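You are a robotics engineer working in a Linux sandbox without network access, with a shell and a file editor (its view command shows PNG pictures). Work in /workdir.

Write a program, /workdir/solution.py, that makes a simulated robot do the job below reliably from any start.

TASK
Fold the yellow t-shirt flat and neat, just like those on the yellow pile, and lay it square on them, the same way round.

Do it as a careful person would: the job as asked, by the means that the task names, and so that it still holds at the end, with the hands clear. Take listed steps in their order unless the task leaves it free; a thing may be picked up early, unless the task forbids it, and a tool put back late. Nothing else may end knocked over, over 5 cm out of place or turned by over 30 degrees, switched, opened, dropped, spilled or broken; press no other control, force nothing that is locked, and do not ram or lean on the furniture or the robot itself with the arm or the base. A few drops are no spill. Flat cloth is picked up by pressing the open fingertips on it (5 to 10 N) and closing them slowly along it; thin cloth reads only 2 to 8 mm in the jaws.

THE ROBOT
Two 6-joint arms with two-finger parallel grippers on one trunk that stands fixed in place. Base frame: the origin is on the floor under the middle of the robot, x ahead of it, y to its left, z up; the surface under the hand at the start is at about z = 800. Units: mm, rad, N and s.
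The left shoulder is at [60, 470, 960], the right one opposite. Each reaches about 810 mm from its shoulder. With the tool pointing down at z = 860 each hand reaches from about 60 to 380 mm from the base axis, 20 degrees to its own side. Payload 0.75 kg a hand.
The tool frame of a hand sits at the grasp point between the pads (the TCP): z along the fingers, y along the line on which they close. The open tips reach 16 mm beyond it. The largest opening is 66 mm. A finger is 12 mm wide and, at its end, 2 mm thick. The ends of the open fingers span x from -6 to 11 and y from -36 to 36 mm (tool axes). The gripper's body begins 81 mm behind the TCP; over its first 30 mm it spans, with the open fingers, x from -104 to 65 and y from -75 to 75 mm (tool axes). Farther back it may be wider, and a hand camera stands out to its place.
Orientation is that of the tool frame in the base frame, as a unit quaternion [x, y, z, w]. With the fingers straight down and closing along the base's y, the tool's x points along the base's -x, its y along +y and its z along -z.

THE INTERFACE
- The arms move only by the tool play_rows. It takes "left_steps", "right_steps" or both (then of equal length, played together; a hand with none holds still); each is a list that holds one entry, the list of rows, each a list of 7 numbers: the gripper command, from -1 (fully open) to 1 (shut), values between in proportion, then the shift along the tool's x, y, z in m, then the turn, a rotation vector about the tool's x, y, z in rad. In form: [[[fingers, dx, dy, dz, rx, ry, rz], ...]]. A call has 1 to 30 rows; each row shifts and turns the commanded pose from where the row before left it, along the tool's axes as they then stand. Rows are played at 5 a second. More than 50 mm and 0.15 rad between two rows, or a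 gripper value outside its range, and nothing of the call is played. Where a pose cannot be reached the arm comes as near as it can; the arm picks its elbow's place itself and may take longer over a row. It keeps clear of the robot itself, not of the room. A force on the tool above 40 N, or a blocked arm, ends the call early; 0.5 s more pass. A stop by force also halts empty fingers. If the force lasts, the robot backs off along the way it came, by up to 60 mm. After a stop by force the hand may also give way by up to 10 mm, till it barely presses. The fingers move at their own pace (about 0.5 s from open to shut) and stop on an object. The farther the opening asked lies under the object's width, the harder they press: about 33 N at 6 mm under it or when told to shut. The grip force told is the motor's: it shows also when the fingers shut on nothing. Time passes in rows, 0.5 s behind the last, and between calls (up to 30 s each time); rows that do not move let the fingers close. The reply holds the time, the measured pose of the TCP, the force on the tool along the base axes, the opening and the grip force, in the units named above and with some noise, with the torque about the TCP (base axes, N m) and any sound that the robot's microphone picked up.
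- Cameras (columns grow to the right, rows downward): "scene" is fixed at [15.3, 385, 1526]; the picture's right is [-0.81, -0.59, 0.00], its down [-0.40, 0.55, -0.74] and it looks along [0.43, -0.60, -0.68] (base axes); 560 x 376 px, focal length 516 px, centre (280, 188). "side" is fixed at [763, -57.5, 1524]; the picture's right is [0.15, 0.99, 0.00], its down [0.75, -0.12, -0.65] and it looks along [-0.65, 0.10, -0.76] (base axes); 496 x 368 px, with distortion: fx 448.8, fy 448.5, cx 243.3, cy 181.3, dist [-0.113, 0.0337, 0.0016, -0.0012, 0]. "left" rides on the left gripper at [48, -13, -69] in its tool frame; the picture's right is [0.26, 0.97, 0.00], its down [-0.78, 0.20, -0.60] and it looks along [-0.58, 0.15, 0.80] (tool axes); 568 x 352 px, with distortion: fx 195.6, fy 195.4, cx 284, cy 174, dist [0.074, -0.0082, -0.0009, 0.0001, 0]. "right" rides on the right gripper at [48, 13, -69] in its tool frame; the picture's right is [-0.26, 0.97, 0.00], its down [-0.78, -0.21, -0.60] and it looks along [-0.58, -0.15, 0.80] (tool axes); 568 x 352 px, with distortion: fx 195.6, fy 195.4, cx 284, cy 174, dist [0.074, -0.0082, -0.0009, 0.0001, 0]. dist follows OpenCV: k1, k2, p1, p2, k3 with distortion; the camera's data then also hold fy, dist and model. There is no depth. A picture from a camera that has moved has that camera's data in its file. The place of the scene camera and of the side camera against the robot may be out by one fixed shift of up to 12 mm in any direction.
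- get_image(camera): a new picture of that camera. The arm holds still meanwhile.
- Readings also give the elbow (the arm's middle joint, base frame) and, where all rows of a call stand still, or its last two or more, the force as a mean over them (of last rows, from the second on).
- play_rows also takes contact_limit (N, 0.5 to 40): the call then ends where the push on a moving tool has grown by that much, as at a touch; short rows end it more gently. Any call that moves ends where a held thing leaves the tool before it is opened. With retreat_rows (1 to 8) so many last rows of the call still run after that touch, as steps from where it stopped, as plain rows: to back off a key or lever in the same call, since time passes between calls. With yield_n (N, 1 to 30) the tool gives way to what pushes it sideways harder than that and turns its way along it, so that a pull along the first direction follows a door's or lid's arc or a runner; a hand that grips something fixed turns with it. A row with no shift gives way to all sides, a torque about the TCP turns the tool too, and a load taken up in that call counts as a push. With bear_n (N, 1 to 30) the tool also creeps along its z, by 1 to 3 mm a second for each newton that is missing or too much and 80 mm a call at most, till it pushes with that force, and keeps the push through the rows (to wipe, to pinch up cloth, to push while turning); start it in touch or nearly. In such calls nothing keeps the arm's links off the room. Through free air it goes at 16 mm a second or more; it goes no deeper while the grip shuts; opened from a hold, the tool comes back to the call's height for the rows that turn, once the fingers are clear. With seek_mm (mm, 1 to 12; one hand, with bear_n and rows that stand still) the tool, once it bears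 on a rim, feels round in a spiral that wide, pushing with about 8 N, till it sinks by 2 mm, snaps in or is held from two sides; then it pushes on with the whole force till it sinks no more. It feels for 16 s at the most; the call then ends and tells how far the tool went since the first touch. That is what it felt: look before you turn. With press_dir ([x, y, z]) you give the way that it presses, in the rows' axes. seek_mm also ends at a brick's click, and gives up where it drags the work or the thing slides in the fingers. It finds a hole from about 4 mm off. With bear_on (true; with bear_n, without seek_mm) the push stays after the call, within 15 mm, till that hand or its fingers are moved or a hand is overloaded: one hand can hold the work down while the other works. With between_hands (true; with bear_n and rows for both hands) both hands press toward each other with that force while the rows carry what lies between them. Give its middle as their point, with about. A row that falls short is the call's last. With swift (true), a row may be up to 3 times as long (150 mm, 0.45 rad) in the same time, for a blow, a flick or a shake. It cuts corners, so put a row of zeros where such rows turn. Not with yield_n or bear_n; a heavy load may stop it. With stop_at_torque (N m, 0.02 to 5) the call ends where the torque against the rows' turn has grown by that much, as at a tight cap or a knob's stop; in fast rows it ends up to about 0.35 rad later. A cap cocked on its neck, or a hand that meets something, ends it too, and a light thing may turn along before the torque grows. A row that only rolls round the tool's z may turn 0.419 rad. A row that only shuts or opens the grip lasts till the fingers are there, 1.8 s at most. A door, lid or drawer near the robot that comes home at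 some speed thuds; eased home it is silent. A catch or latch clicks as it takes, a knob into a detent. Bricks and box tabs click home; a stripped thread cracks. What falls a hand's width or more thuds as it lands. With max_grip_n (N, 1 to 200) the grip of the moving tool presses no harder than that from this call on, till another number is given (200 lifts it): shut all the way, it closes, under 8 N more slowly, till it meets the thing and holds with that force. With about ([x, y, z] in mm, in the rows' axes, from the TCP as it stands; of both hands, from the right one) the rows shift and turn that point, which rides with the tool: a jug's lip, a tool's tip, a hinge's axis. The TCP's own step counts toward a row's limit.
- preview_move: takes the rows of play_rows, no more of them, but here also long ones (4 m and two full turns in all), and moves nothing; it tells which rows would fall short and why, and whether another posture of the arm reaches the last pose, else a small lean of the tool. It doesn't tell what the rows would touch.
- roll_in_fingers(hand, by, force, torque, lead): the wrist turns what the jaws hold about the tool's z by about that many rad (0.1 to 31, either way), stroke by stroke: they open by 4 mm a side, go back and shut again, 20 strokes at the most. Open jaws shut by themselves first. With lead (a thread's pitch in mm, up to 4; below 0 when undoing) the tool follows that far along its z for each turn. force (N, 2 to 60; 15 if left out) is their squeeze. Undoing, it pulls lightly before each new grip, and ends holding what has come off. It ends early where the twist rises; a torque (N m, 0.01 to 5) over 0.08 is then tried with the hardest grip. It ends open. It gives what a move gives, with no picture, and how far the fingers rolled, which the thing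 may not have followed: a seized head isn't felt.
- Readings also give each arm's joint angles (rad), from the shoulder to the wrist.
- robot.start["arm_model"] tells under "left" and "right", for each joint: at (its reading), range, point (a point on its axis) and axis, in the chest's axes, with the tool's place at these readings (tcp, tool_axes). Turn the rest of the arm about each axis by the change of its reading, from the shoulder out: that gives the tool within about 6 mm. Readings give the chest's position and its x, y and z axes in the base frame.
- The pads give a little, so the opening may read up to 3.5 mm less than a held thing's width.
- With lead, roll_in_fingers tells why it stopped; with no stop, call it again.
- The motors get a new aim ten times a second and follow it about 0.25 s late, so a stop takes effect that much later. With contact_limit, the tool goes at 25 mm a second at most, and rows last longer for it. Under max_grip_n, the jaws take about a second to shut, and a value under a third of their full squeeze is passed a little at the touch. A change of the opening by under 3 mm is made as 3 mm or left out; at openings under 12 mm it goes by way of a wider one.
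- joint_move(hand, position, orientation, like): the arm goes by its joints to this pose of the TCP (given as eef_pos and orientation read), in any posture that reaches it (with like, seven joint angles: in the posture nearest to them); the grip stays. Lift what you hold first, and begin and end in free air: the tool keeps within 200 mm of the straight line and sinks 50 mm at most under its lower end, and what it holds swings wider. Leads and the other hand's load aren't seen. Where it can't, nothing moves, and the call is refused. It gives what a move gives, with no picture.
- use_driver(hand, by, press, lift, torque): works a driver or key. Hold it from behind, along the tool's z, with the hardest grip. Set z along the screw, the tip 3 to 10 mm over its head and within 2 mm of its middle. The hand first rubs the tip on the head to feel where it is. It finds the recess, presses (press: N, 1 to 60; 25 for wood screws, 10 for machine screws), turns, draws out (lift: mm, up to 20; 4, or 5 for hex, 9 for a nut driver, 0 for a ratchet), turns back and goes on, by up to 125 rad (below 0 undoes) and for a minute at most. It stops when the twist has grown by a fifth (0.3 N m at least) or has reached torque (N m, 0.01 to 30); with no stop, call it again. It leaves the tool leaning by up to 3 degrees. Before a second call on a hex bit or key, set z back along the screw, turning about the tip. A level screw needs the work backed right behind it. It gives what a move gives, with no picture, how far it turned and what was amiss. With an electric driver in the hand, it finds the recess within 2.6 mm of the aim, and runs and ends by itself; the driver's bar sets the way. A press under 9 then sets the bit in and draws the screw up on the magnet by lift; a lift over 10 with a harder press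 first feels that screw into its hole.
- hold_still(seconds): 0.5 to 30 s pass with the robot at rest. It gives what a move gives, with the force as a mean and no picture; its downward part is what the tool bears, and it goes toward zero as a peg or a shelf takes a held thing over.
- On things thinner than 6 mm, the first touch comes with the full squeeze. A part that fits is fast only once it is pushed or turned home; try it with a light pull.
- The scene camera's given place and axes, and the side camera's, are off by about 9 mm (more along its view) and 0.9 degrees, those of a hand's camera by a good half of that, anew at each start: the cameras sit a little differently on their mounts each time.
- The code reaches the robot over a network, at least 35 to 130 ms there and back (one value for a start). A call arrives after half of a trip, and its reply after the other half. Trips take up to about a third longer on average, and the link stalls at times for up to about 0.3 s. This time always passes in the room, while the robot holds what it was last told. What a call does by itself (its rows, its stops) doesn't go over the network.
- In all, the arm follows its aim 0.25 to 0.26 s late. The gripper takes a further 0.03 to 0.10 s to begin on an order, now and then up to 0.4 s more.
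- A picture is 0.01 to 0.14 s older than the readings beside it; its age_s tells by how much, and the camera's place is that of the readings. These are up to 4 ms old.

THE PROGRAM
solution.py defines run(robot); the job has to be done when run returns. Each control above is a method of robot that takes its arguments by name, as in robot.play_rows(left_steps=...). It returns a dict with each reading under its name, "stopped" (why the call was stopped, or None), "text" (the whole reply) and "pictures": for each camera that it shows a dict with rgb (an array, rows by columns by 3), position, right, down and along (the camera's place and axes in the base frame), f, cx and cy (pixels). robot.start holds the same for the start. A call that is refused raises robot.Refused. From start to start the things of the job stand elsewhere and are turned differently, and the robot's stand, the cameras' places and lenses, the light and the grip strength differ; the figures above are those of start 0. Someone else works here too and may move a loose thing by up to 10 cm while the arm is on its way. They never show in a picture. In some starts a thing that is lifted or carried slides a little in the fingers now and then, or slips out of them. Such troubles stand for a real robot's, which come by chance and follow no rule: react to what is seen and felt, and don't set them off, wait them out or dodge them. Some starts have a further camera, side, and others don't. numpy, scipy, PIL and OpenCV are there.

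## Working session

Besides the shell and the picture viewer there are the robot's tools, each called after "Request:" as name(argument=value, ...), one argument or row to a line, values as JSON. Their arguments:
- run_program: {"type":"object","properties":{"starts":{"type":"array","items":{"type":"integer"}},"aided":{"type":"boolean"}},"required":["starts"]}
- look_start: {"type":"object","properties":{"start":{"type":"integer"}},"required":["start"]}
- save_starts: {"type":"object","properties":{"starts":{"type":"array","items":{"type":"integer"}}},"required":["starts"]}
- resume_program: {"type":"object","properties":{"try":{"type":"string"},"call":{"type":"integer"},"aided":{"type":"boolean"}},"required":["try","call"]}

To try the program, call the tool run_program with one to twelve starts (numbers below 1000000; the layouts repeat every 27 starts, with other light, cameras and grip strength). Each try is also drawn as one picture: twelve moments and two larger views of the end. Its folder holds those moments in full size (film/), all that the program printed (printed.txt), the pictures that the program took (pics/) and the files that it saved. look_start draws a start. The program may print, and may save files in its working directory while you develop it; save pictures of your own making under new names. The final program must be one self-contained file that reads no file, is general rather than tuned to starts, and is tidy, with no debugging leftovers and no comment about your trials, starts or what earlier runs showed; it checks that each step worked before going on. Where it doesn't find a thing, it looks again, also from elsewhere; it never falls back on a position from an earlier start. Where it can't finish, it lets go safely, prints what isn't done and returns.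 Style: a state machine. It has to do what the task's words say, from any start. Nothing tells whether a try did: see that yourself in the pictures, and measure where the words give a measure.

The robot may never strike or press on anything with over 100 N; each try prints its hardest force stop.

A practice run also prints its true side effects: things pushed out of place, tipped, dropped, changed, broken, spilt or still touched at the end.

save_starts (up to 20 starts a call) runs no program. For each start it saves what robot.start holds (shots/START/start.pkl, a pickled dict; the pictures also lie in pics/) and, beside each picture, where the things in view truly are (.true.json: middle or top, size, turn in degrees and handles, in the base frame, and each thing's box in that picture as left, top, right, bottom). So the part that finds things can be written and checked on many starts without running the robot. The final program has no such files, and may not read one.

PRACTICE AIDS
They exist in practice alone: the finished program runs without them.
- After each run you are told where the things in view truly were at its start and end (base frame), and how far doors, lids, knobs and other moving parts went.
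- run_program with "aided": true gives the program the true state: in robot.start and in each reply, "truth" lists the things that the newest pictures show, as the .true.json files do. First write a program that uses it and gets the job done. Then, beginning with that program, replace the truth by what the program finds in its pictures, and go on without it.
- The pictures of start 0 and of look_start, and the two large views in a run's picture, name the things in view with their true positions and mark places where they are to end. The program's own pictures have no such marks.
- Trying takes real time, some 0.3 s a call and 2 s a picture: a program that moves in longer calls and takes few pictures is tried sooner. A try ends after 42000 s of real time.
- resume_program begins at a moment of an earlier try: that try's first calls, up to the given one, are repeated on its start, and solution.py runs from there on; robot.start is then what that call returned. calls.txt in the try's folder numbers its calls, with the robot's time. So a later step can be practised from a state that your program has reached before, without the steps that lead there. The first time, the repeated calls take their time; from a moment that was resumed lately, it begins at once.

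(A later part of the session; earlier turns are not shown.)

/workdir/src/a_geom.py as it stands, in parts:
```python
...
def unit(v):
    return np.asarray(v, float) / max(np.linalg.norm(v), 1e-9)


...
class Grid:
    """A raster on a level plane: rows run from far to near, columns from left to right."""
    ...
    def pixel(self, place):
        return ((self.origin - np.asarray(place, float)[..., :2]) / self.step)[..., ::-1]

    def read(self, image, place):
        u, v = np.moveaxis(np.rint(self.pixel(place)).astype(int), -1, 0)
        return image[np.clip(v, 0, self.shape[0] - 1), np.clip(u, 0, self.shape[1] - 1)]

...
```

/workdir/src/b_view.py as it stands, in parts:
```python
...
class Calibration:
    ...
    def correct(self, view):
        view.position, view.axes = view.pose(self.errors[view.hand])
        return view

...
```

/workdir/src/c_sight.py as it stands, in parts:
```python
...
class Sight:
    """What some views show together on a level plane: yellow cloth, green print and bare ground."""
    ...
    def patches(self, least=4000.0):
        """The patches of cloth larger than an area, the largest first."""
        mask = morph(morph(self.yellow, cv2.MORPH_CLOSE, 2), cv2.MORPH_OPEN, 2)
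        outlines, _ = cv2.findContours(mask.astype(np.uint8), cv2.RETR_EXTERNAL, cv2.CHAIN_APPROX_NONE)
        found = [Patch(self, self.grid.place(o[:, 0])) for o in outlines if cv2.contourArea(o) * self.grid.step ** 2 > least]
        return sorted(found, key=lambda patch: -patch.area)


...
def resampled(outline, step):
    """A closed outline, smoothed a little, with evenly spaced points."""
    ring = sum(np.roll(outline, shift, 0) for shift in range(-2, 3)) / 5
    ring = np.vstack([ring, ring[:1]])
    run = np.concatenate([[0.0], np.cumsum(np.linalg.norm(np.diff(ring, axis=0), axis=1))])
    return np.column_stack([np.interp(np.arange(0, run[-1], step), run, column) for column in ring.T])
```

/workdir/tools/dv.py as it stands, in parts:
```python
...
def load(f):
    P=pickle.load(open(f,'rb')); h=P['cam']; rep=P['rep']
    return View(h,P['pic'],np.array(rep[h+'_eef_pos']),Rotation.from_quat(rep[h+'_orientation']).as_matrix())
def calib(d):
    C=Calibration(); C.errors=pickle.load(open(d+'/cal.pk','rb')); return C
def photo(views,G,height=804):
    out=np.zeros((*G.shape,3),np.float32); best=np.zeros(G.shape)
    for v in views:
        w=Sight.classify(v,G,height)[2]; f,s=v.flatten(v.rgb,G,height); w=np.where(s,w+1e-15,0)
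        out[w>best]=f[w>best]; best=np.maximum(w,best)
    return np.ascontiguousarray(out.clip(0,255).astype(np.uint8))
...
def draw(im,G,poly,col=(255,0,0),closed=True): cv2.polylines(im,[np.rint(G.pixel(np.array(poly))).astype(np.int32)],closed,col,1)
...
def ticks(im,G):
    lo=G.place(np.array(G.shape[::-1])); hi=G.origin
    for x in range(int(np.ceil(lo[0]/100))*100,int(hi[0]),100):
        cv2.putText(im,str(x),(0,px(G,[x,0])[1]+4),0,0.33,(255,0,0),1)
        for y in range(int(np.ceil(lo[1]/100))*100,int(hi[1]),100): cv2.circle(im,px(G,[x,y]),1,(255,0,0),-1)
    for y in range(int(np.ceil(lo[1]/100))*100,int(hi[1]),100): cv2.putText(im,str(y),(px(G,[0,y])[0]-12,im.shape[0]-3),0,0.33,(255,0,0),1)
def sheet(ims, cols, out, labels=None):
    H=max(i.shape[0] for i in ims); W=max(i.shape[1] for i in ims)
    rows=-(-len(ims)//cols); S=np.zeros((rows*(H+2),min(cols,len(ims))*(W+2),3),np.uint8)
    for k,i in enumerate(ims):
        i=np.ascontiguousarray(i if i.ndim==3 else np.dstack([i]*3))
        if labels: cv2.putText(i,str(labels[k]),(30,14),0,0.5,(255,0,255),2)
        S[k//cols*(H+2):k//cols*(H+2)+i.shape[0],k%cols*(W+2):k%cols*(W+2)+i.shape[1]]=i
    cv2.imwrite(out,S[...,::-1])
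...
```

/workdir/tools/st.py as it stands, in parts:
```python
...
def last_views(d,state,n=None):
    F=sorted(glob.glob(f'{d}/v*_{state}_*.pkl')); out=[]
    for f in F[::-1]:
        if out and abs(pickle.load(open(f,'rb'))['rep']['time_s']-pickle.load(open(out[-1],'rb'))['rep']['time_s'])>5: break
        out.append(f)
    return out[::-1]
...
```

```bash
cd /workdir && cat src/e_job.py dev/hooks.py dev/r1.py tools/build.sh
```

```text
# ---------------------------------------------------------------- the job

AHEAD, LEFT = np.array([1.0, 0.0]), np.array([0.0, 1.0])


class Job:
    def __init__(self, robot):
        self.arms = Arms(robot)
        self.edge = 300.0
        self.shirt = None

    # ------------------------------------------------------------ looking

    def survey(self, thorough=False):
        """Looks at the work area, from a second place too where the shirt's outline is hidden."""
        stands = [mirrored(self.edge + 35, 135, 1165, 0, 10), mirrored(self.edge + 110, 200, 1115, -90, 5)]
        views = []
        for stand in stands:
            views += self.arms.views(stand)
            patches = self.shirt_patches(views)
            if patches and patches[0].hidden < 0.02 and not thorough:
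                break
        if not patches:
            raise Trouble('the shirt is not in view')
        self.shirt = patches[0]
        return self.shirt

    def circle(self, hand, place, z):
        """Views of a place from three sides."""
        side = SIDE[hand]
        stands = ((-110.0, 0.0, 0.0), (10.0, 75.0, -90.0), (10.0, -35.0, 80.0))
        return [self.arms.views({hand: placed(hand, min(place[0] + dx, 560.0), place[1] + side * dy, z, side * yaw)})[0]
                for dx, dy, yaw in stands]

    def shirt_patches(self, views):
        grid = Grid(self.edge - 30, self.edge + 540, -520, 460, 2.0)
        return [patch for patch in Sight(views, grid).patches() if abs(patch.centre[1]) < 420]

    def find_edge(self, views):
        """The x of the bench's near edge: coming from the middle, the first place where the wood ends."""
        grid = Grid(150, 640, -260, 260, 2.0)
        wood = []
        for view in views:
            light, seen = view.flatten(view.rgb.sum(-1), grid)
            yellow, _, weight = Sight.classify(view, grid, TABLE)
            usable = seen & (yellow < 0.3)
            middle = usable & (weight > 0) & (grid.places[..., 0] > 420)
            if middle.sum() > 500:
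                wood.append(np.where(usable, light / np.median(light[middle]), np.nan))
        level = np.ma.median(np.ma.masked_invalid(np.hstack(wood)), axis=1).filled(0)
        drop = np.maximum(level[:-4] - level[4:], 0) / (level[:-4] + 0.1) * (level[:-4] > 0.7)
        row = int(np.argmax(drop > 0.6 * drop.max()))
        row += int(np.argmax(drop[row:row + 6])) + 2
        return float(grid.places[row, 0, 0])

    # ------------------------------------------------------------ states

    def calibrate(self):
        stands = [(310, 135, 1165, 0, 10), (420, 200, 1090, -90, 0), (420, 200, 1190, -165, 30),
                  (460, 160, 1000, -30, 0), (400, 240, 1060, 50, 0), (380, 560, 1090, 0, 0)]
        views = [view for stand in stands for view in self.arms.views(mirrored(*stand))]
        self.agreed = self.arms.calibration.solve(views)
        self.edge = self.find_edge(views[:8])
        self.shirt = self.shirt_patches(views)[0]
        return 'hang_out'

    def hang_out(self):
        """Lifts the shirt by the flap that sticks out most and lays it across the bench as a band."""
        arms, hand = self.arms, 'right'
        arms.to({'left': placed('left', self.edge + 60, 330, 1100)}, FAST)
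        self.shirt = self.shirt_patches(self.circle(hand, self.shirt.centre, 1070.0))[0]
        end, way, _ = self.shirt.flaps()[0]
        pinch(arms, {hand: Grasp(end, way, bite=40.0, clearance=20.0)}, hover=60.0)
        held = arms.goal[hand]
        yaw = held.yaw + wrap(-90 - heading(way)) + self.twist
        x = max(445.0, self.edge + 125)
        arms.shift([hand], rise=150.0, speed=FAST)
        arms.to({hand: placed(hand, x, -240, 1135, yaw, 30, SHUT)}, FAST)
        arms.to({hand: placed(hand, x, -250, 1335, yaw, 70, SHUT)}, FAST).wait().play()
        check_hold(arms, [hand])
        for dx, y, z, lean in ((0, -190, 1232, 55), (-10, -40, 1027, 35), (-20, 150, 835, 40)):
            arms.to({hand: placed(hand, x + dx, y, z, yaw, lean, SHUT)}, STEADY + 40)
        let_go(arms, {hand: LEFT * 0.3}).play()
        self.survey()
        return 'spread'

    def tauten(self, x, z, half, yaw, lean):
        """Draws the hands apart until the cloth between them is taut; returns half their distance."""
        arms = self.arms
        for _ in range(9):
            arms.to(mirrored(x, half, z, yaw, lean, SHUT), FAST).wait(2).play()
            check_hold(arms, HANDS)
            pull = (arms.force('right')[1] - arms.force('left')[1]) / 2
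            if pull > 6.5:
                return half - (pull - 5.0)
            half += 8.0
        return half

    def spread(self):
        """Takes the band by both ends, lets the body hang and lays it with the hem away from the robot."""
        arms, shirt = self.arms, self.shirt
        ends = {hand: shirt.extreme(LEFT * SIDE[hand], 12.0) for hand in HANDS}
        held = pinch(arms, {hand: Grasp(ends[hand], unit(ends[hand] - shirt.centre), bite=36.0) for hand in HANDS})
        half = np.linalg.norm(held['left'] - held['right']) / 2
        far = min(self.edge + 370, 690.0)
        arms.shift(HANDS, rise=40.0)
        arms.to(mirrored(self.edge + 200, half - 25, 1000, 0, 20, SHUT), FAST)
        half = self.tauten(far - 60, 1215, half - 5, 0, 50)
        for x, z, lean in ((far, 1160, 55), (far - 150, 1000, 30), (far - 300, 880, 10), (far - 365, 825, 0)):
            arms.to(mirrored(x, half, z, 0, lean, SHUT), STEADY + 40)
        let_go(arms, {hand: LEFT * SIDE[hand] for hand in HANDS}).play()
        self.survey()
        return 'turn_over'

    def turn_over(self):
        """Takes the far corners, swings the shirt out and lays it with these corners near the robot."""
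        arms, shirt = self.arms, self.shirt
        ways = {hand: direction(45 * SIDE[hand]) for hand in HANDS}
        corners = {hand: shirt.extreme(direction(30 * SIDE[hand]), 5.0) for hand in HANDS}
        if np.linalg.norm(corners['left'] - corners['right']) < 220:
            raise Trouble('no hem in sight')
        held = pinch(arms, {hand: Grasp(corners[hand], ways[hand], -45 * SIDE[hand], bite=34.0, clearance=14.0) for hand in HANDS})
        half = np.linalg.norm(held['left'] - held['right']) / 2
        path = SWING_NEAR + (SWING_FAR - SWING_NEAR) * (self.edge + 35 - SWING_NEAR[-1, 0]) / (SWING_FAR - SWING_NEAR)[-1, 0]
        arms.shift(HANDS, rise=40.0)
        arms.to(mirrored(self.edge + 250, half - 12, 1030, -75, 30, SHUT), FAST)
        half = self.tauten(*path[0, :2], half - 5, -90, path[0, 2])
        for x, z, lean, yaw in path[1:]:
            arms.to(mirrored(x, half, z, yaw, lean, SHUT), 730.0)
        let_go(arms, {hand: direction(135 * SIDE[hand]) for hand in HANDS}).play()
        self.survey(thorough=True)
        return 'done'


# x, z, lean and yaw of the hands, one row each, for a bench that begins near and one that begins farther off
SWING_NEAR = np.array([(494, 1300, 75, -90), (529, 1295, 77, -90), (600, 1287, 82, -90), (669, 1266, 88, -90),
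                       (659, 1231, 80, -90), (626, 1166, 66, -92), (556, 1090, 52, -98), (459, 1025, 38, -106),
                       (378, 959, 26, -114), (321, 881, 16, -122), (285, 822, 8, -130)], float)
SWING_FAR = np.array([(447, 1283, 75, -90), (489, 1275, 77, -90), (594, 1265, 82, -90), (688, 1246, 90, -90),
                      (680, 1228, 84, -90), (657, 1145, 68, -92), (598, 1047, 52, -98), (505, 982, 38, -106),
                      (437, 925, 26, -114), (396, 866, 16, -122), (370, 822, 8, -130)], float)


# ================================================================ DEV ONLY
import pickle, time, os, traceback
np.set_printoptions(precision=1, suppress=True, linewidth=220)
DEV = dict(state='', n=0, t0=time.time(), calls=0)
def LOG(*a):
    with open('log.txt', 'a') as f: print(*a, file=f)
_play, _view = Arms.play_rows, Arms.view
def play_rows(self, queue):
    t = self.reading['time_s']; DEV['calls'] += 1; err = None
    try: _play(self, queue)
    except Trouble as e: err = e
    o = f"  #{DEV['calls']} rows={len(queue)} t={self.reading['time_s']} dt={self.reading['time_s']-t:.1f} wall={time.time()-DEV['t0']:.0f}"
    for h in HANDS:
        if queue[0][h] != queue[-1][h] or queue[-1][h].grip < 1:
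            a = self.actual(h); g = queue[-1][h]
            o += f"\n      {h[0]} {np.array(g[:6]).round().astype(int).tolist()} err={np.subtract(a[:3], g[:3])} F={self.force(h)} open={a.grip}"
    extra = [l for l in self.reading['text'].split('\n') if not l.startswith(('time_s', 'left', 'right', 'chest', 'stops so far'))]
    LOG(o, extra or '', err or '')
    if err: raise err
def view(self, hand):
    v = _view(self, hand); DEV['n'] += 1; DEV['calls'] += 1
    pickle.dump({'pic': v.picture, 'cam': hand, 'rep': {k: x for k, x in self.reading.items() if k != 'pictures'}}, open(f"v{DEV['n']:03d}_{DEV['state']}_{hand}.pkl", 'wb'))
    return v
Arms.play_rows, Arms.view = play_rows, view
def peek(job, cam):
    if cam in job.arms.robot.start['pictures'] or cam in HANDS:
        p = job.arms.robot.get_image(camera=cam)['pictures'][cam]; DEV['calls'] += 1
        cv2.imwrite(f"k{DEV['calls']:03d}_{DEV['state']}_{cam}.png", p['rgb'][..., ::-1])
def save(job, state):
    d = {k: v for k, v in vars(job).items() if k != 'arms' and isinstance(v, (int, float, str, tuple, list, dict, np.ndarray))}
    pickle.dump(dict(job=d, errors=job.arms.calibration.errors, aim=job.arms.aim, goal={h: tuple(p) for h, p in job.arms.goal.items()}, state=state, calls=DEV['calls'], n=DEV['n'],
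                     key=[job.arms.reading[k] for k in ('time_s', 'left_eef_pos', 'right_eef_pos')]), open(f"s{DEV['calls']:03d}_{state}.pk", 'wb'))
    pickle.dump(job.arms.calibration.errors, open('cal.pk', 'wb'))
def restore(job):
    import glob
    r = job.arms.reading; best = None
    if r['time_s'] < 1: return None
    for f in sorted(glob.glob('/workdir/runs/*/s[0-9]*.pk')):
        D = pickle.load(open(f, 'rb')); k = D['key']
        e = abs(k[0]-r['time_s'])*.3+np.abs(np.subtract(k[1], r['left_eef_pos'])).sum()+np.abs(np.subtract(k[2], r['right_eef_pos'])).sum()
        if best is None or e < best[0]: best = e, f, D
    e, f, D = best; LOG('restored', f, e); print('restored', f, round(e, 1))
    vars(job).update(D['job']); job.arms.calibration.errors = D['errors']; job.arms.aim = D['aim']; job.arms.goal = {h: Pose(*p) for h, p in D['goal'].items()}
    DEV['calls'], DEV['n'] = D['calls'], D['n']
    return D['state']
def note(job, state):
    DEV['state'] = state; save(job, state); LOG('==', state, 'call', DEV['calls'], 't', job.arms.reading['time_s'])
    for t in job.arms.reading.get('truth', []):
        if t['name'] == 'yellow t-shirt': LOG('   truth', np.array(t['own_corners'], int).tolist(), 'neck', t['neck'], 'open', t['lies_open'])
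def run(robot):
    job = Job(robot); state = restore(job) or 'calibrate'
    print(os.getcwd(), os.path.exists('/workdir/runs'))
    job.twist = [45, 60, 35][int(robot.start['left_eef_pos'][0]) % 3]; print('twist', job.twist)
    while state != 'done':
        note(job, state)
        try: state = getattr(job, state)()
        except Trouble as e:
            print(state, 'TROUBLE', e); LOG('TROUBLE', e); job.arms.queue.clear(); return
    note(job, state); print('edge', job.edge, job.agreed)
#!/bin/bash
cd /workdir; cat src/[a-y]_*.py dev/hooks.py dev/$1.py > solution.py; python3 -m py_compile solution.py && echo built
```

```bash
cd /workdir && cat tools/st.py tools/dv.py tools/dry.py tools/chain.py tools/chainopt.py tools/mont.py; cat /tmp/d1.py; ls runs/008_start0 runs/008_start0/film; cat runs/008_start0/log.txt
```

```text
"""st.py RUN state[,state] [res]: ortho photo of the last survey views made in these states"""
exec(open('/workdir/tools/dv.py').read())
def last_views(d,state,n=None):
    F=sorted(glob.glob(f'{d}/v*_{state}_*.pkl')); out=[]
    for f in F[::-1]:
        if out and abs(pickle.load(open(f,'rb'))['rep']['time_s']-pickle.load(open(out[-1],'rb'))['rep']['time_s'])>5: break
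        out.append(f)
    return out[::-1]
def marks(im,G,f):
    for t in pickle.load(open(f,'rb'))['rep'].get('truth',[]):
        if t['name']=='yellow t-shirt':
            for p,n in zip(t['own_corners']+[t['neck']],['Hb','Ha','A','B','N']): dot(im,G,p,n)
if __name__=='__main__':
    res=float(sys.argv[3]) if len(sys.argv)>3 else 2.; G=Grid(220,820,-400,380,res); ims=[]; lab=[]
    for state in sys.argv[2].split(','):
        for d in runs(sys.argv[1]):
            F=last_views(d,state)
            if not F: continue
            C=calib(d); V=[C.correct(load(f)) for f in F]; im=photo(V,G); ticks(im,G)
            for p in Sight(V,G).patches()[:1]: draw(im,G,p.outline)
            marks(im,G,F[-1]); ims.append(im); lab.append(d.split('/')[-1].replace('start','')+' '+state)
    sheet(ims,int(1600/G.shape[1]),'/workdir/view/a.png',lab)
import pickle,glob,sys,time,os,json
for _f in sorted(glob.glob('/workdir/src/[a-y]_*.py')): exec(open(_f).read())
cv2.setNumThreads(1)
np.set_printoptions(precision=1,suppress=True,linewidth=200)
def load(f):
    P=pickle.load(open(f,'rb')); h=P['cam']; rep=P['rep']
    return View(h,P['pic'],np.array(rep[h+'_eef_pos']),Rotation.from_quat(rep[h+'_orientation']).as_matrix())
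def calib(d):
    C=Calibration(); C.errors=pickle.load(open(d+'/cal.pk','rb')); return C
def photo(views,G,height=804):
    out=np.zeros((*G.shape,3),np.float32); best=np.zeros(G.shape)
    for v in views:
        w=Sight.classify(v,G,height)[2]; f,s=v.flatten(v.rgb,G,height); w=np.where(s,w+1e-15,0)
        out[w>best]=f[w>best]; best=np.maximum(w,best)
    return np.ascontiguousarray(out.clip(0,255).astype(np.uint8))
def px(G,p): return tuple(int(round(a)) for a in G.pixel(p))
def draw(im,G,poly,col=(255,0,0),closed=True): cv2.polylines(im,[np.rint(G.pixel(np.array(poly))).astype(np.int32)],closed,col,1)
def dot(im,G,p,t='',col=(0,0,255)):
    cv2.circle(im,px(G,p),2,col,-1); cv2.putText(im,t,px(G,p),0,0.4,col,1)
def ticks(im,G):
    lo=G.place(np.array(G.shape[::-1])); hi=G.origin
    for x in range(int(np.ceil(lo[0]/100))*100,int(hi[0]),100):
        cv2.putText(im,str(x),(0,px(G,[x,0])[1]+4),0,0.33,(255,0,0),1)
        for y in range(int(np.ceil(lo[1]/100))*100,int(hi[1]),100): cv2.circle(im,px(G,[x,y]),1,(255,0,0),-1)
    for y in range(int(np.ceil(lo[1]/100))*100,int(hi[1]),100): cv2.putText(im,str(y),(px(G,[0,y])[0]-12,im.shape[0]-3),0,0.33,(255,0,0),1)
def sheet(ims, cols, out, labels=None):
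    H=max(i.shape[0] for i in ims); W=max(i.shape[1] for i in ims)
    rows=-(-len(ims)//cols); S=np.zeros((rows*(H+2),min(cols,len(ims))*(W+2),3),np.uint8)
    for k,i in enumerate(ims):
        i=np.ascontiguousarray(i if i.ndim==3 else np.dstack([i]*3))
        if labels: cv2.putText(i,str(labels[k]),(30,14),0,0.5,(255,0,255),2)
        S[k//cols*(H+2):k//cols*(H+2)+i.shape[0],k%cols*(W+2):k%cols*(W+2)+i.shape[1]]=i
    cv2.imwrite(out,S[...,::-1])
def runs(pat): return sorted(glob.glob(f'/workdir/runs/{pat}_start*'),key=lambda s:(s.split('_start')[0],int(s.split('start')[1])))
"""dry-run against a kinematic stub that serves stored pictures warped to the asked pose (flat world)"""
import sys, pickle, json, os, numpy as np
src=open('/workdir/solution.py').read()
g={}; exec(src,g); Rot=g['Rotation']
class Stub:
    class Refused(Exception): pass
    def __init__(s):
        s.start=pickle.load(open('/workdir/shots/0/start.pkl','rb')); s.cur=dict(s.start); s.cur['text']=''; s.cur['stopped']=None
    def play_rows(s,**k):
        for h in ('left','right'):
            p=np.array(s.cur[h+'_eef_pos'],float); R=Rot.from_quat(s.cur[h+'_orientation']).as_matrix(); rows=k[h+'_steps'][0]; n=len(rows); assert n<=30
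            f=3 if k.get('swift') else 1
            for r in rows:
                assert np.linalg.norm(r[1:4])<=0.05*f and np.linalg.norm(r[4:])<=0.15*f and abs(r[0])<=1,r
                p=p+R@np.array(r[1:4])*1000; R=R@Rot.from_rotvec(r[4:]).as_matrix()
            s.cur[h+'_eef_pos']=p; s.cur[h+'_orientation']=Rot.from_matrix(R).as_quat(); s.cur[h+'_opening']=max(4.5,33*(1-rows[-1][0]))
            s.cur[h+'_wrist_force']=[0,-7*g['SIDE'][h],0]
        s.cur['time_s']=round(s.cur['time_s']+n*.2+.6,1); return dict(s.cur)
    def get_image(s,camera): return dict(s.cur)
os.makedirs('/tmp/dry',exist_ok=True); os.chdir('/tmp/dry'); os.system('rm -f /tmp/dry/*')
def patch(poly):
    G=g['Grid'](200,950,-800,460,2.); S=g['Sight']([],G); S.seen[:]=True; S.yellow=G.fill(np.array(poly,float)); return S.patches()[0]
def job(E):
    J=g['Job'](Stub()); J.edge=E; J.twist=45; J.survey=lambda thorough=False: [J.arms.to(s,480).wait().play() for s in [g['mirrored'](E+35,135,1165,0,10)]+[g['mirrored'](E+110,200,1115,-90,5)]*thorough]
    J.shirt_patches=lambda v:[J.shirt]; J.arms.view=lambda h: None
    return J
exec(open(sys.argv[1] if os.path.isabs(sys.argv[1]) else '/workdir/'+sys.argv[1]).read())
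import numpy as np, cv2
def sim(paths, drag, L=410, N=14, dt=0.004, lag=0.09):
    """paths: (B, rows, 2) waypoints every 0.2 s, the first being the rest pose"""
    B,R,_=paths.shape; l=L/N
    P=paths[:,:1]-np.arange(N+1)[None,:,None]*np.array([0,l]); V=np.zeros_like(P); h1=paths[:,0].copy(); h2=h1.copy(); hist=[]
    for k in range(int((R*0.2+0.6)/dt)):
        t=min(k*dt/0.2,R-1.001); i=int(t); c=paths[:,i]+(paths[:,i+1]-paths[:,i])*(t-i)
        h1+=(c-h1)*dt/lag; h2+=(h1-h2)*dt/lag
        T=np.gradient(P,axis=1); T/=np.linalg.norm(T,axis=-1,keepdims=True)+1e-9; n=np.stack([-T[...,1],T[...,0]],-1); vn=(V*n).sum(-1,keepdims=True)
        V-=n*vn*np.minimum(np.abs(vn)*drag[:,None,None]*1e-3*dt,.5); V*=1-.3*dt; V[...,1]-=9810*dt
        Q=P+V*dt; pen=np.zeros(P.shape[:2])
        for it in range(14):
            Q[:,0]=h2
            for o in (0,1):
                d=Q[:,o+1::2]-Q[:,o:-1:2]; m=np.linalg.norm(d,axis=-1,keepdims=True); e=d*(1-l/m)/2
                Q[:,o+1::2]-=e; Q[:,o:-1:2]+=e
            d=Q[:,2:]-Q[:,:-2]; m=np.linalg.norm(d,axis=-1,keepdims=True); e=d*(1-2*l/(m+1e-6))*.004; Q[:,2:]-=e; Q[:,:-2]+=e
            u=np.maximum(802-Q[...,1],0); Q[...,1]+=u; pen+=u
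            s=Q[...,0]-P[...,0]; Q[...,0]-=np.clip(s,-.6*u,.6*u)
        Q[:,0]=h2; V=(Q-P)/dt; P=Q
        if k%25==0: hist.append(P.copy())
    return np.array(hist)
def show(H,out,cols=3):
    ims=[]
    for b in range(H.shape[1]):
        im=np.full((290,420,3),255,np.uint8)
        for k,P in enumerate(H[:,b]): cv2.polylines(im,[np.c_[(P[:,0]-150)/2,(1350-P[:,1])/2].astype(np.int32)],False,(int(255-k*255/len(H)),0,int(k*255/len(H))),1)
        cv2.putText(im,'tip %d max %d span %d'%(H[-1,b,-1,0],H[:,b,:,0].max(),H[-1,b,-1,0]-H[-1,b,0,0]),(5,14),0,.5,(0,0,0),1); ims.append(im)
    cv2.imwrite(out,np.vstack([np.hstack(ims[i:i+cols]) for i in range(0,len(ims),cols)]))
if __name__=='__main__':
    A=[[(450,1270),(560,1270),(680,1260),(700,1200),(660,1090),(590,990),(510,910),(430,860),(370,840),(330,830)],
       [(450,1270),(530,1270),(630,1270),(700,1240),(700,1120),(630,1000),(540,920),(450,860),(380,840),(330,830)],
       [(400,1270),(520,1270),(640,1250),(700,1150),(670,1030),(590,940),(500,880),(420,850),(370,840),(330,830)],
       [(450,1280),(520,1280),(590,1280),(660,1270),(700,1200),(680,1080),(600,970),(500,890),(410,850),(330,830)]]
    P=np.repeat(np.array(A,float),3,0); H=sim(P,np.tile([0,.7,2.],4)); show(H,'view/a.png')
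import sys; __name__='x'; exec(open('/workdir/tools/chain.py').read())
rs=np.random.RandomState(0); end=float(sys.argv[1])
mu=np.array([(450,1280),(520,1280),(610,1280),(690,1275),(700,1250),(660,1140),(590,1030),(510,930),(430,870),(380,840),(end,830)],float); sg=np.full(mu.shape,20.); sg[-1]=0
drag=np.array([0,.5,1.5,.5,.5]); Ls=None
def cost(P):
    B=len(P); c=np.zeros(B)
    for L,dr in ((395,[0,1.2]),(420,[0,1.2])):
        H=sim(np.repeat(P,2,0),np.tile(dr,B).astype(float),L=L,N=10,dt=0.005); H=H
        span=H[-1,:,-1,0]-H[-1,:,0,0]; d=np.diff(H,axis=2); low=(H[:,:,1:,1]<880)&(H[:,:,:,1].min(-1,keepdims=True)<806)
        curl=(np.maximum(0.35*L/10-d[...,0],0)*low).sum((0,2))+(np.maximum(d[...,1],0)*low).sum((0,2))
        k=(L-span)*2+curl*.5+np.maximum(H[...,0].max((0,2))-(end+520),0)*.5+np.maximum(end+L+35-H[...,0].max((0,2)),0)
        c+=k.reshape(B,2).sum(1)
    v=np.diff(np.concatenate([P[:,:1],P,P[:,-1:]],1),axis=1); c+=np.maximum(np.linalg.norm(v,axis=-1)-125,0).sum(1)*5+(np.linalg.norm(np.diff(v,axis=1),axis=-1)**2).sum(1)*.002
    r=np.hypot(P[...,0]-60,325); w=np.hypot(r-213,P[...,1]+38-960); c+=np.maximum(w-595,0).sum(1)*8+np.maximum(835-P[:,:-1,1],0).sum(1)*3+np.maximum(1260-P[:,0,1],0)*5+np.maximum(380-P[:,0,0],0)*3
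    return c
for it in range(28):
    n=rs.randn(120,*mu.shape); n=(n+np.roll(n,1,1)*.6)*.86; P=mu+sg*n; P[0]=mu; c=cost(P); e=P[np.argsort(c)[:14]]; sg=.75*sg+.25*np.sqrt(((e-mu)**2).mean(0)); mu=e.mean(0)
    if it%7==0: print(it,c[0],flush=True)
print(c[0],np.round(mu).astype(int).tolist())
show(sim(np.repeat(mu[None],3,0),np.array([0,.7,2.])),f'view/c{int(end)}.png')
import sys, cv2, numpy as np, pickle
# mont.py out cols scale files...
out, cols, sc = sys.argv[1], int(sys.argv[2]), float(sys.argv[3])
ims=[]
for f in sys.argv[4:]:
    im = pickle.load(open(f,'rb'))['pic']['rgb'][...,::-1].copy() if f.endswith('pkl') else cv2.imread(f)
    im = cv2.resize(im,None,fx=sc,fy=sc,interpolation=cv2.INTER_CUBIC if sc>1 else cv2.INTER_AREA)
    cv2.putText(im,f.split('/')[-1].rsplit('.',1)[0],(4,16),0,0.55,(0,0,255),2); ims.append(im)
H=max(i.shape[0] for i in ims); W=max(i.shape[1] for i in ims)
rows=-(-len(ims)//cols); S=np.zeros((rows*H,cols*W,3),np.uint8)
for k,i in enumerate(ims): S[k//cols*H:k//cols*H+i.shape[0],k%cols*W:k%cols*W+i.shape[1]]=i
cv2.imwrite(out,S)
for E in (270,320,370):
    J=job(E)
    for st in [(310, 135, 1165, 0, 10), (450, 200, 985, 0, 0), (420, 200, 1090, -90, 0),(420, 200, 1190, -165, 30), (400, 240, 1060, 50, 0), (400, 400, 1090, -50, 0), (380, 560, 1090, 0, 0)]: J.arms.to(g['mirrored'](*st),480).wait().play()
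    c=np.array([E+230,-100]); J.shirt=patch(c+np.array([(100,70),(100,-50),(40,-50),(40,-110),(-40,-110),(-40,-50),(-100,-50),(-100,70)])); J.hang_out()
    x=max(445,E+125); J.shirt=patch([(x-20,170),(x+90,0),(x,-285),(x-70,0)]); J.spread()
    f=min(E+370,690)-10; J.shirt=patch([(f,165),(f,-165),(E,-165),(E,165)]); J.turn_over(); print(E,J.arms.reading['time_s'])
runs/008_start0:
cal.pk
calls.txt
film
film.png
log.txt
pics
printed.txt
s000_calibrate.pk
s018_hang_out.pk
s034_spread.pk
s052_turn_over.pk
solution.py
v001_calibrate_left.pkl
v002_calibrate_right.pkl
v003_calibrate_left.pkl
v004_calibrate_right.pkl
v005_calibrate_left.pkl
v006_calibrate_right.pkl
v007_calibrate_left.pkl
v008_calibrate_right.pkl
v009_calibrate_left.pkl
v010_calibrate_right.pkl
v011_calibrate_left.pkl
v012_calibrate_right.pkl
v013_hang_out_right.pkl
v014_hang_out_right.pkl
v015_hang_out_right.pkl
v016_hang_out_left.pkl
v017_hang_out_right.pkl
v018_hang_out_left.pkl
v019_hang_out_right.pkl
v020_spread_left.pkl
v021_spread_right.pkl
v022_spread_left.pkl
v023_spread_right.pkl

runs/008_start0/film:
00_0s.png
01_5s.png
02_12s.png
03_18s.png
04_23s.png
05_30s.png
06_36s.png
07_41s.png
08_47s.png
09_53s.png
10_59s.png
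11_63s.png
== calibrate call 0 t 0.0
   truth [[414, -87, 801], [462, -137, 801], [427, -250, 804], [400, -172, 801]] neck [403.0, -159.0, 859.0] open 0.18
  #1 rows=3 t=1.2 dt=1.2 wall=4
      l [310, 135, 1165, 0, 6, -8] err=[-2.5  1.5  2.9] F=[-2.5  3.7 -3.3] open=66.1
      r [310, -135, 1165, 0, 6, 8] err=[-1.4 -3.7  1.4] F=[-2.4 -3.3 -4.4] open=66.1  
  #4 rows=7 t=3.3 dt=2.1 wall=15
      l [420, 200, 1090, -90, 0, 0] err=[-2.4  0.1  0.3] F=[-4.5  2.9 -4. ] open=66.1
      r [420, -200, 1090, 90, 0, 0] err=[-2.8 -0.3  2. ] F=[-4.4 -2.6 -3.5] open=66.1  
  #7 rows=6 t=5.2 dt=1.9 wall=25
      l [420, 200, 1190, -165, 24, -18] err=[ 2.8 -3.  -7.1] F=[ 3.3 -2.6  3.5] open=66.1
      r [420, -200, 1190, 165, 24, 18] err=[ 4.6  1.3 -8.4] F=[4.2 4.  3.7] open=66.1  
  #10 rows=10 t=7.9 dt=2.7 wall=39
      l [460, 160, 1000, -30, 0, 0] err=[-0.5  1.2  2.9] F=[-4.8  4.3 -2.1] open=66.1
      r [460, -160, 1000, 30, 0, 0] err=[-0.5 -1.9  2. ] F=[-5.3 -4.8 -1.6] open=66.1  
  #13 rows=6 t=9.8 dt=1.9 wall=47
      l [400, 240, 1060, 50, 0, 0] err=[ 4.2 -2.7 -6.6] F=[ 2.8 -3.5  1.5] open=66.1
      r [400, -240, 1060, -50, 0, 0] err=[ 4.7  5.6 -8.9] F=[4.  2.8 1.7] open=66.1  
  #16 rows=5 t=11.5 dt=1.7 wall=56
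      l [380, 560, 1090, 0, 0, 0] err=[-0.7 -0.5 -5.3] F=[-2.2  0.1 -1.3] open=66.1
      r [380, -560, 1090, 0, 0, 0] err=[ -1.3  -1.1 -10.3] F=[-1.9  1.1 -2.5] open=66.1  
== hang_out call 18 t 11.5
   truth [[414, -87, 801], [462, -137, 801], [427, -250, 804], [400, -172, 801]] neck [403.0, -159.0, 859.0] open 0.18
  #19 rows=9 t=18.2 dt=6.7 wall=86
      l [334, 330, 1100, 0, 0, 0] err=[-3.2  3.   2.8] F=[-2.5  0.8 -1.7] open=66.1
      r [335, -154, 1070, 0, 0, 0] err=[-1.6 -1.7  3.1] F=[-3.7 -4.  -3.1] open=66.1  
  #21 rows=7 t=20.2 dt=2.0 wall=96
      r [455, -229, 1070, 90, 0, 0] err=[-1.7  0.7  1.8] F=[-5.  -2.8 -3.4] open=66.1  
  #23 rows=12 t=23.3 dt=3.1 wall=109
      r [455, -119, 1070, -80, 4, 4] err=[ 1.1 -1.4  1.9] F=[-5.9 -5.3 -3.6] open=66.1  
  #25 rows=7 t=25.5 dt=2.2 wall=119
      r [454, -254, 860, 8, 0, 0] err=[0.9 4.3 9.1] F=[0.6 0.6 1.5] open=60.0  
  #26 rows=10 t=28.0 dt=2.5 wall=204
      r [448, -244, 789, 8, 0, 0] err=[ 4.4  2.  13.4] F=[-3.9 -3.9 13. ] open=7.2  
  #27 rows=9 t=30.4 dt=2.4 wall=335
      r [445, -250, 1335, 35, 61, 35] err=[  6.1  -0.6 -18. ] F=[ 0.5  0.4 -0.7] open=3.8  
  #28 rows=17 t=34.5 dt=4.1 wall=522
      r [425, 158, 931, 35, 21, 36] err=[ -0.9   0.3 -28.8] F=[ 3.4  5.1 -0.5] open=66.1  
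  #29 rows=6 t=36.3 dt=1.8 wall=531
      l [309, 135, 1165, 0, 6, -8] err=[-1.   3.9  3.1] F=[-1.8  4.1 -4.1] open=66.1
      r [309, -135, 1165, 0, 6, 8] err=[ -1.    7.1 -11.6] F=[-0.7  0.7 -2.8] open=66.1  
  #32 rows=7 t=38.5 dt=2.2 wall=544
      l [384, 200, 1115, -90, 4, -3] err=[-2.2  1.4  6.8] F=[-0.2 -0.2  2.7] open=66.1
      r [384, -200, 1115, 90, 4, 3] err=[-1.2  0.8  4.4] F=[0.6 0.8 1.7] open=66.1  
== spread call 34 t 38.5
   truth [[476, -233, 801], [429, -153, 842], [424, 140, 835], [382, -192, 801]] neck [451.0, -92.0, 836.0] open 0.31
  #35 rows=7 t=41.3 dt=2.8 wall=558
      l [443, 170, 850, 0, 0, 0] err=[ 0.1 -1.6  7.5] F=[ 1.3 -1.   2. ] open=54.8
      r [467, -248, 850, 8, 0, 0] err=[1.  3.2 5.5] F=[0.6 0.1 1.6] open=56.0  
  #36 rows=10 t=43.9 dt=2.6 wall=699
      l [439, 162, 789, 0, 0, 0] err=[ 3.5 -2.4 16.1] F=[-3.9  4.3 14.2] open=3.8
      r [462, -239, 789, 8, 0, 0] err=[ 3.9  1.8 14. ] F=[-3.2 -2.5 13.9] open=7.0  
  #37 rows=8 t=46.0 dt=2.1 wall=842
      l [584, 194, 1215, 0, 44, -23] err=[ 0.   1.5 -3.7] F=[-5.1  1.6 -4.5] open=3.5
      r [584, -194, 1215, 0, 44, 23] err=[-2.1 -2.5  3.4] F=[-5.6 -2.3 -5.5] open=5.5  
  #38 rows=3 t=47.2 dt=1.2 wall=904
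      l [584, 202, 1215, 0, 44, -23] err=[ 2.9 -0.6 -6.3] F=[ 2.3 -1.7  2.8] open=3.5
      r [584, -202, 1215, 0, 44, 23] err=[ 2.3 -0.6 -4.4] F=[3.6 2.1 4.1] open=5.5  
  #39 rows=3 t=48.4 dt=1.2 wall=948
      l [584, 210, 1215, 0, 45, -22] err=[  5.8  -3.2 -17.1] F=[ 5.4 -2.4  2.9] open=3.5
      r [584, -210, 1215, 0, 45, 22] err=[  4.7   2.9 -13.4] F=[5.  2.9 3. ] open=5.5  
  #40 rows=3 t=49.5 dt=1.1 wall=991
      l [584, 218, 1215, 0, 45, -22] err=[  5.2  -5.4 -17.7] F=[ 5.8 -3.5  4.4] open=3.5
      r [584, -218, 1215, 0, 45, 22] err=[  6.8   1.7 -17.5] F=[4.  3.1 3.4] open=5.5  
  #41 rows=3 t=50.7 dt=1.2 wall=1039
      l [584, 226, 1215, 0, 45, -21] err=[  5.4  -5.4 -17.7] F=[ 5.7 -3.7  3.6] open=3.5
      r [584, -226, 1215, 0, 45, 21] err=[  5.8   2.8 -18.1] F=[6.4 3.5 3.2] open=5.5  
  #42 rows=3 t=51.9 dt=1.2 wall=1076
      l [584, 234, 1215, 0, 46, -21] err=[  5.7  -5.8 -16.8] F=[ 4.8 -4.4  2.9] open=3.5
      r [584, -234, 1215, 0, 46, 21] err=[  5.7   5.1 -17.5] F=[6.4 5.2 3.3] open=5.5  
  #43 rows=3 t=53.0 dt=1.1 wall=1103
      l [584, 242, 1215, 0, 46, -20] err=[  4.4  -8.3 -17.6] F=[ 6.  -5.   3.3] open=3.5
      r [584, -242, 1215, 0, 46, 20] err=[  6.1   5.4 -19.3] F=[6.6 6.  3.8] open=5.8  
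  #44 rows=3 t=54.2 dt=1.2 wall=1128
      l [584, 250, 1215, 0, 46, -19] err=[  4.5 -11.1 -17. ] F=[ 3.6 -4.9  1.8] open=3.5
      r [584, -250, 1215, 0, 46, 19] err=[  3.9   7.8 -18.5] F=[7.  6.3 4.2] open=5.8  
  #45 rows=3 t=55.4 dt=1.2 wall=1154
      l [584, 258, 1215, 0, 46, -19] err=[  3.8 -12.6 -16.5] F=[ 5.1 -6.1  2.8] open=3.8
      r [584, -258, 1215, 0, 46, 19] err=[  3.9  10.9 -18.5] F=[5.  6.  1.5] open=6.1  
  #46 rows=17 t=59.4 dt=4.0 wall=1228
      l [279, 291, 921, 0, 0, 0] err=[-4.8  2.6 -7. ] F=[-0.7  0.4 -3.1] open=65.8
      r [279, -291, 921, 0, 0, 0] err=[-2.7 -1.6 -8.4] F=[-0.5  1.2 -1.4] open=65.8  
  #47 rows=5 t=61.0 dt=1.6 wall=1247
      l [309, 135, 1165, 0, 6, -8] err=[-1.2  2.   2.7] F=[-2.5  4.  -3.1] open=65.8
      r [309, -135, 1165, 0, 6, 8] err=[ 0.7 -2.1  2.1] F=[-3.6 -3.6 -4.8] open=65.8  
  #50 rows=7 t=63.2 dt=2.2 wall=1257
      l [384, 200, 1115, -90, 4, -3] err=[-2.8  0.5  7. ] F=[-0.5 -0.2  0. ] open=65.8
      r [384, -200, 1115, 90, 4, 3] err=[-2.  -1.9  6.5] F=[0.2 0.4 1.6] open=65.8  
== turn_over call 52 t 63.2
   truth [[296, -336, 802], [320, -124, 802], [236, 133, 669], [594, -89, 802]] neck [413.0, 128.0, 802.0] open 0.61
TROUBLE no hem in sight
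```

View /workdir/start0/pics/000_scene.png

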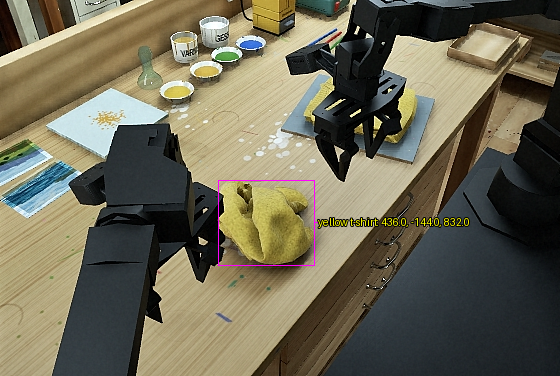

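View /workdir/start0/pics/000_side.png

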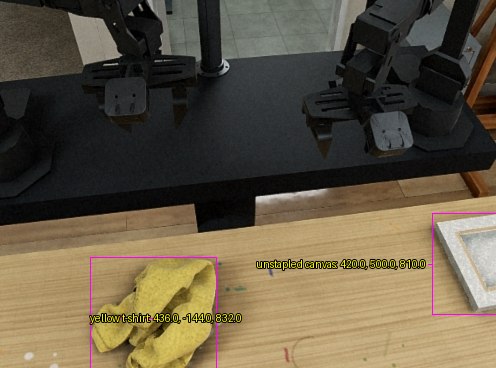

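```bash
cd /workdir && export OMP_NUM_THREADS=1 && python3 tools/st.py 008 hang_out,spread 1.9 && cp view/a.png view/b.png
```

```text
(no output)
```

View /workdir/view/b.png

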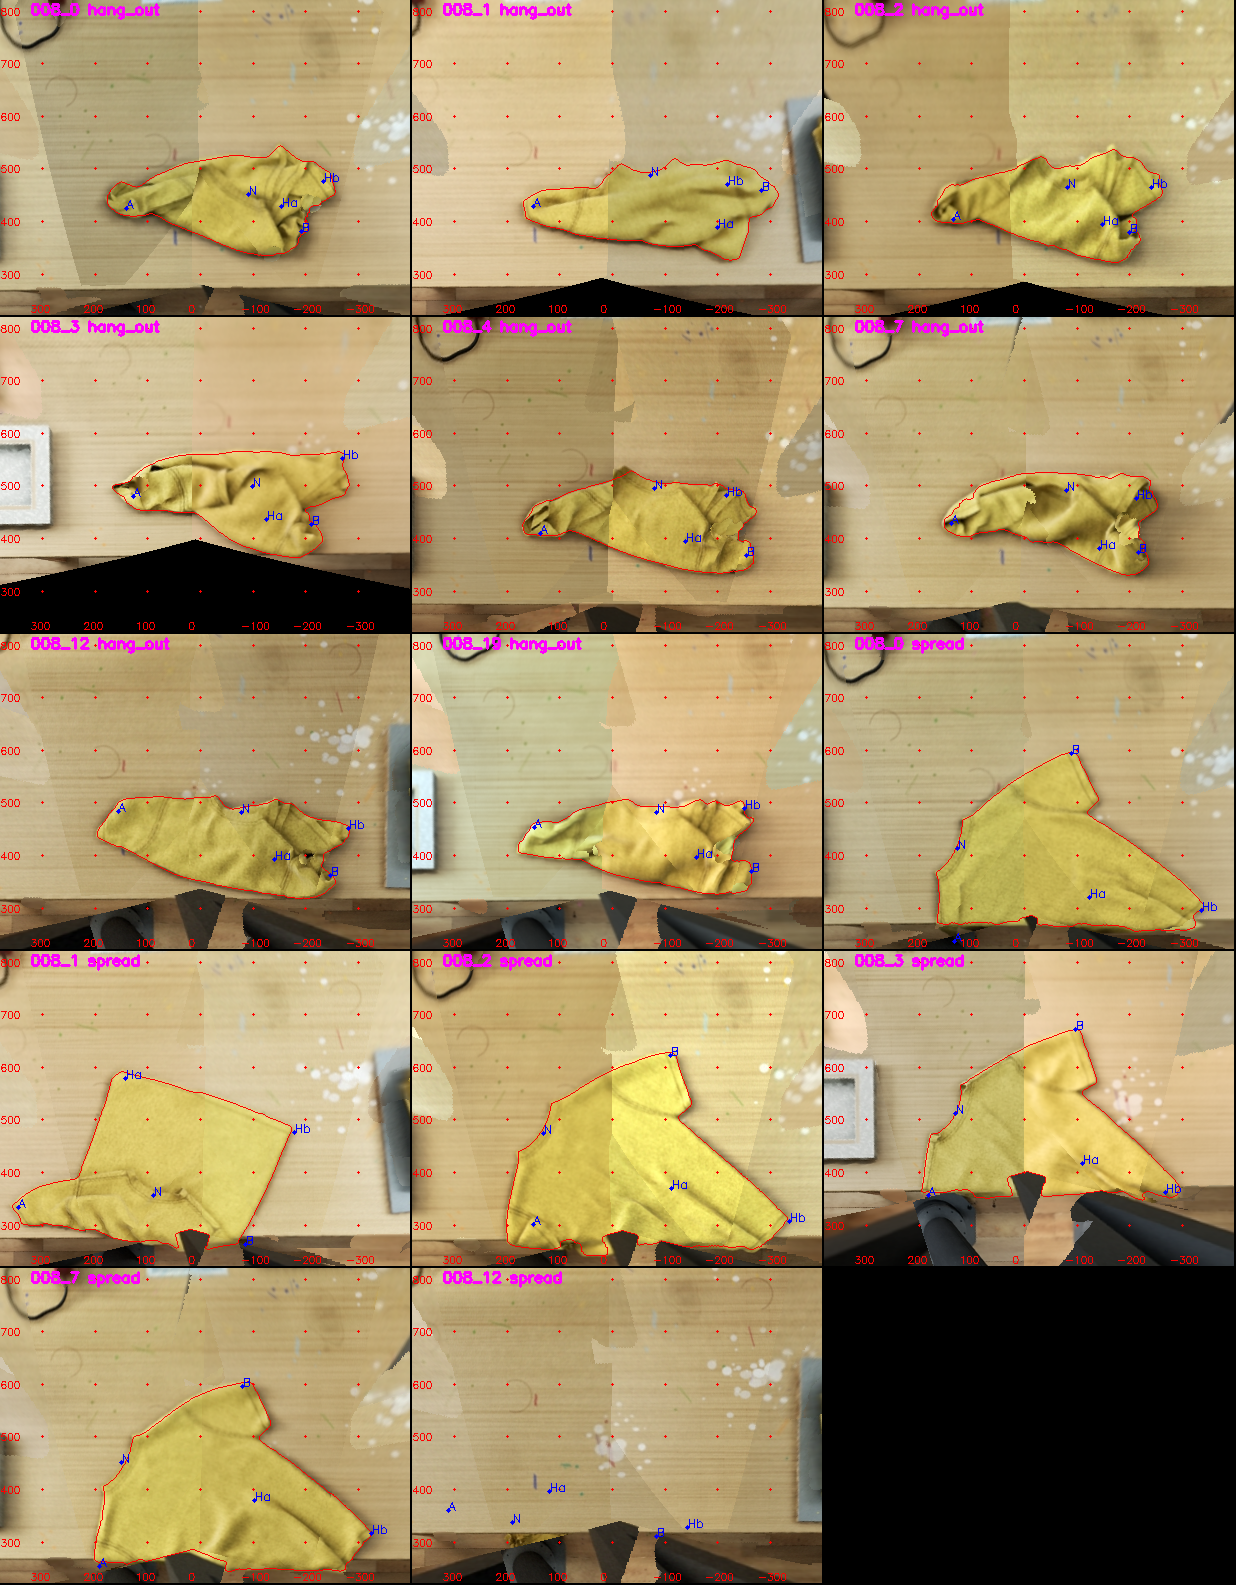

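```bash
cd /workdir
cat > /tmp/t1.py <<'EOF'
exec(open('/workdir/tools/st.py').read().split("if __name__")[0])
G=Grid(220,820,-400,380,1.0); ims=[]
for s in (0,2,3,7):
    d=f'/workdir/runs/008_start{s}'; F=last_views(d,'spread'); C=calib(d); V=[C.correct(load(f)) for f in F]
    P=Sight(V,G,802).patches()[0]; o=resampled(P.outline,2.)
    T=[t for t in pickle.load(open(F[-1],'rb'))['rep']['truth'] if t['name']=='yellow t-shirt'][0]
    H=np.array(T['own_corners'][0][:2]); B=np.array(T['own_corners'][3][:2])
    # seam direction from outline points 60..230 from H, on B's side
    r=np.linalg.norm(o-H,axis=1); e=unit(B-H); n=np.array([-e[1],e[0]]); m=(r>60)&(r<230)&((o-H)@e>0.9*r)
    c=o[m].mean(0); u=np.linalg.svd(o[m]-c)[2][0]; u*=np.sign(u@e); v=np.array([-u[1],u[0]]); v*=np.sign(v@(B-H))
    O=c+u*((H-c)@u)
    print(s,'H',(H-O)@u,(H-O)@v,'B',(B-O)@u,(B-O)@v,'neck',(np.array(T['neck'][:2])-O)@np.array([u,v]).T)
    g=Grid(-340,120,-520,30,1.0); W=O+g.places[...,:1]*v+(-g.places[...,1:])*u
    im=photo(V,G,802); p=G.pixel(W).astype(np.float32); im=cv2.remap(im,p[...,0],p[...,1],cv2.INTER_LINEAR); ticks(im,g)
    draw(im,g,np.c_[(o-O)@v,-(o-O)@u])
    ims.append(im)
    q=np.c_[(o-O)@u,(o-O)@v]; q=cv2.approxPolyDP(q.astype(np.float32),2.5,True)[:,0]; print(np.round(q[q[:,1]>-240]).astype(int).tolist())
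sheet(ims,2,'/workdir/view/a.png')
EOF
export OMP_NUM_THREADS=1; python3 /tmp/t1.py
```

```text
0 H 2.980974193038128e-14 -23.958480727628984 B 375.8430065122552 68.5349485299617 neck [ 442.5 -206.1]
[[0, -14], [38, -4], [102, 1], [281, -5], [285, 1], [282, 25], [285, 32], [361, 71], [378, 72], [395, 48], [423, -11], [439, -56], [458, -136], [466, -152], [450, -190], [443, -217], [265, -239], [252, -224], [241, -222], [237, -231], [232, -232], [184, -199], [163, -177], [146, -169], [101, -137], [78, -131], [-1, -72], [-11, -55], [-9, -48], [4, -40]]
2 H 4.831050756854499e-15 -8.563019500137877 B 377.1777888095686 81.09140386382353 neck [ 464.3 -189.2]
[[8, -5], [94, 1], [283, 0], [291, 5], [289, 40], [370, 88], [380, 88], [386, 84], [411, 49], [445, -14], [489, -135], [475, -166], [469, -191], [469, -219], [228, -231], [201, -219], [192, -234], [188, -234], [168, -212], [159, -197], [117, -175], [35, -103], [19, -97], [8, -81], [4, -54], [4, -22]]
3 H 2.0746251262878455e-14 -33.966763948431385 B 334.15523765401133 79.11850099970962 neck [ 397.3 -191. ]
[[-16, -9], [5, -4], [71, 0], [240, -1], [245, 4], [237, 30], [242, 38], [320, 83], [328, 85], [336, 80], [381, -3], [426, -144], [405, -170], [394, -202], [395, -236], [211, -236], [215, -229], [241, -215], [220, -182], [188, -167], [174, -197], [169, -199], [114, -144], [92, -116], [61, -88], [34, -82], [19, -73], [20, -68], [30, -66], [26, -57], [-16, -36], [-22, -24]]
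7 H -1.9244135795761276e-14 -12.853432414477336 B 363.64110132059125 54.86029906110669 neck [ 455.4 -200.5]
[[-2, -12], [25, -6], [94, 1], [275, -3], [281, 1], [277, 27], [280, 36], [356, 72], [365, 68], [398, 28], [423, -13], [438, -54], [456, -126], [468, -149], [456, -176], [449, -209], [187, -227], [182, -229], [176, -240], [171, -240], [104, -180], [-4, -102], [-6, -97], [0, -87], [-3, -73]]
```

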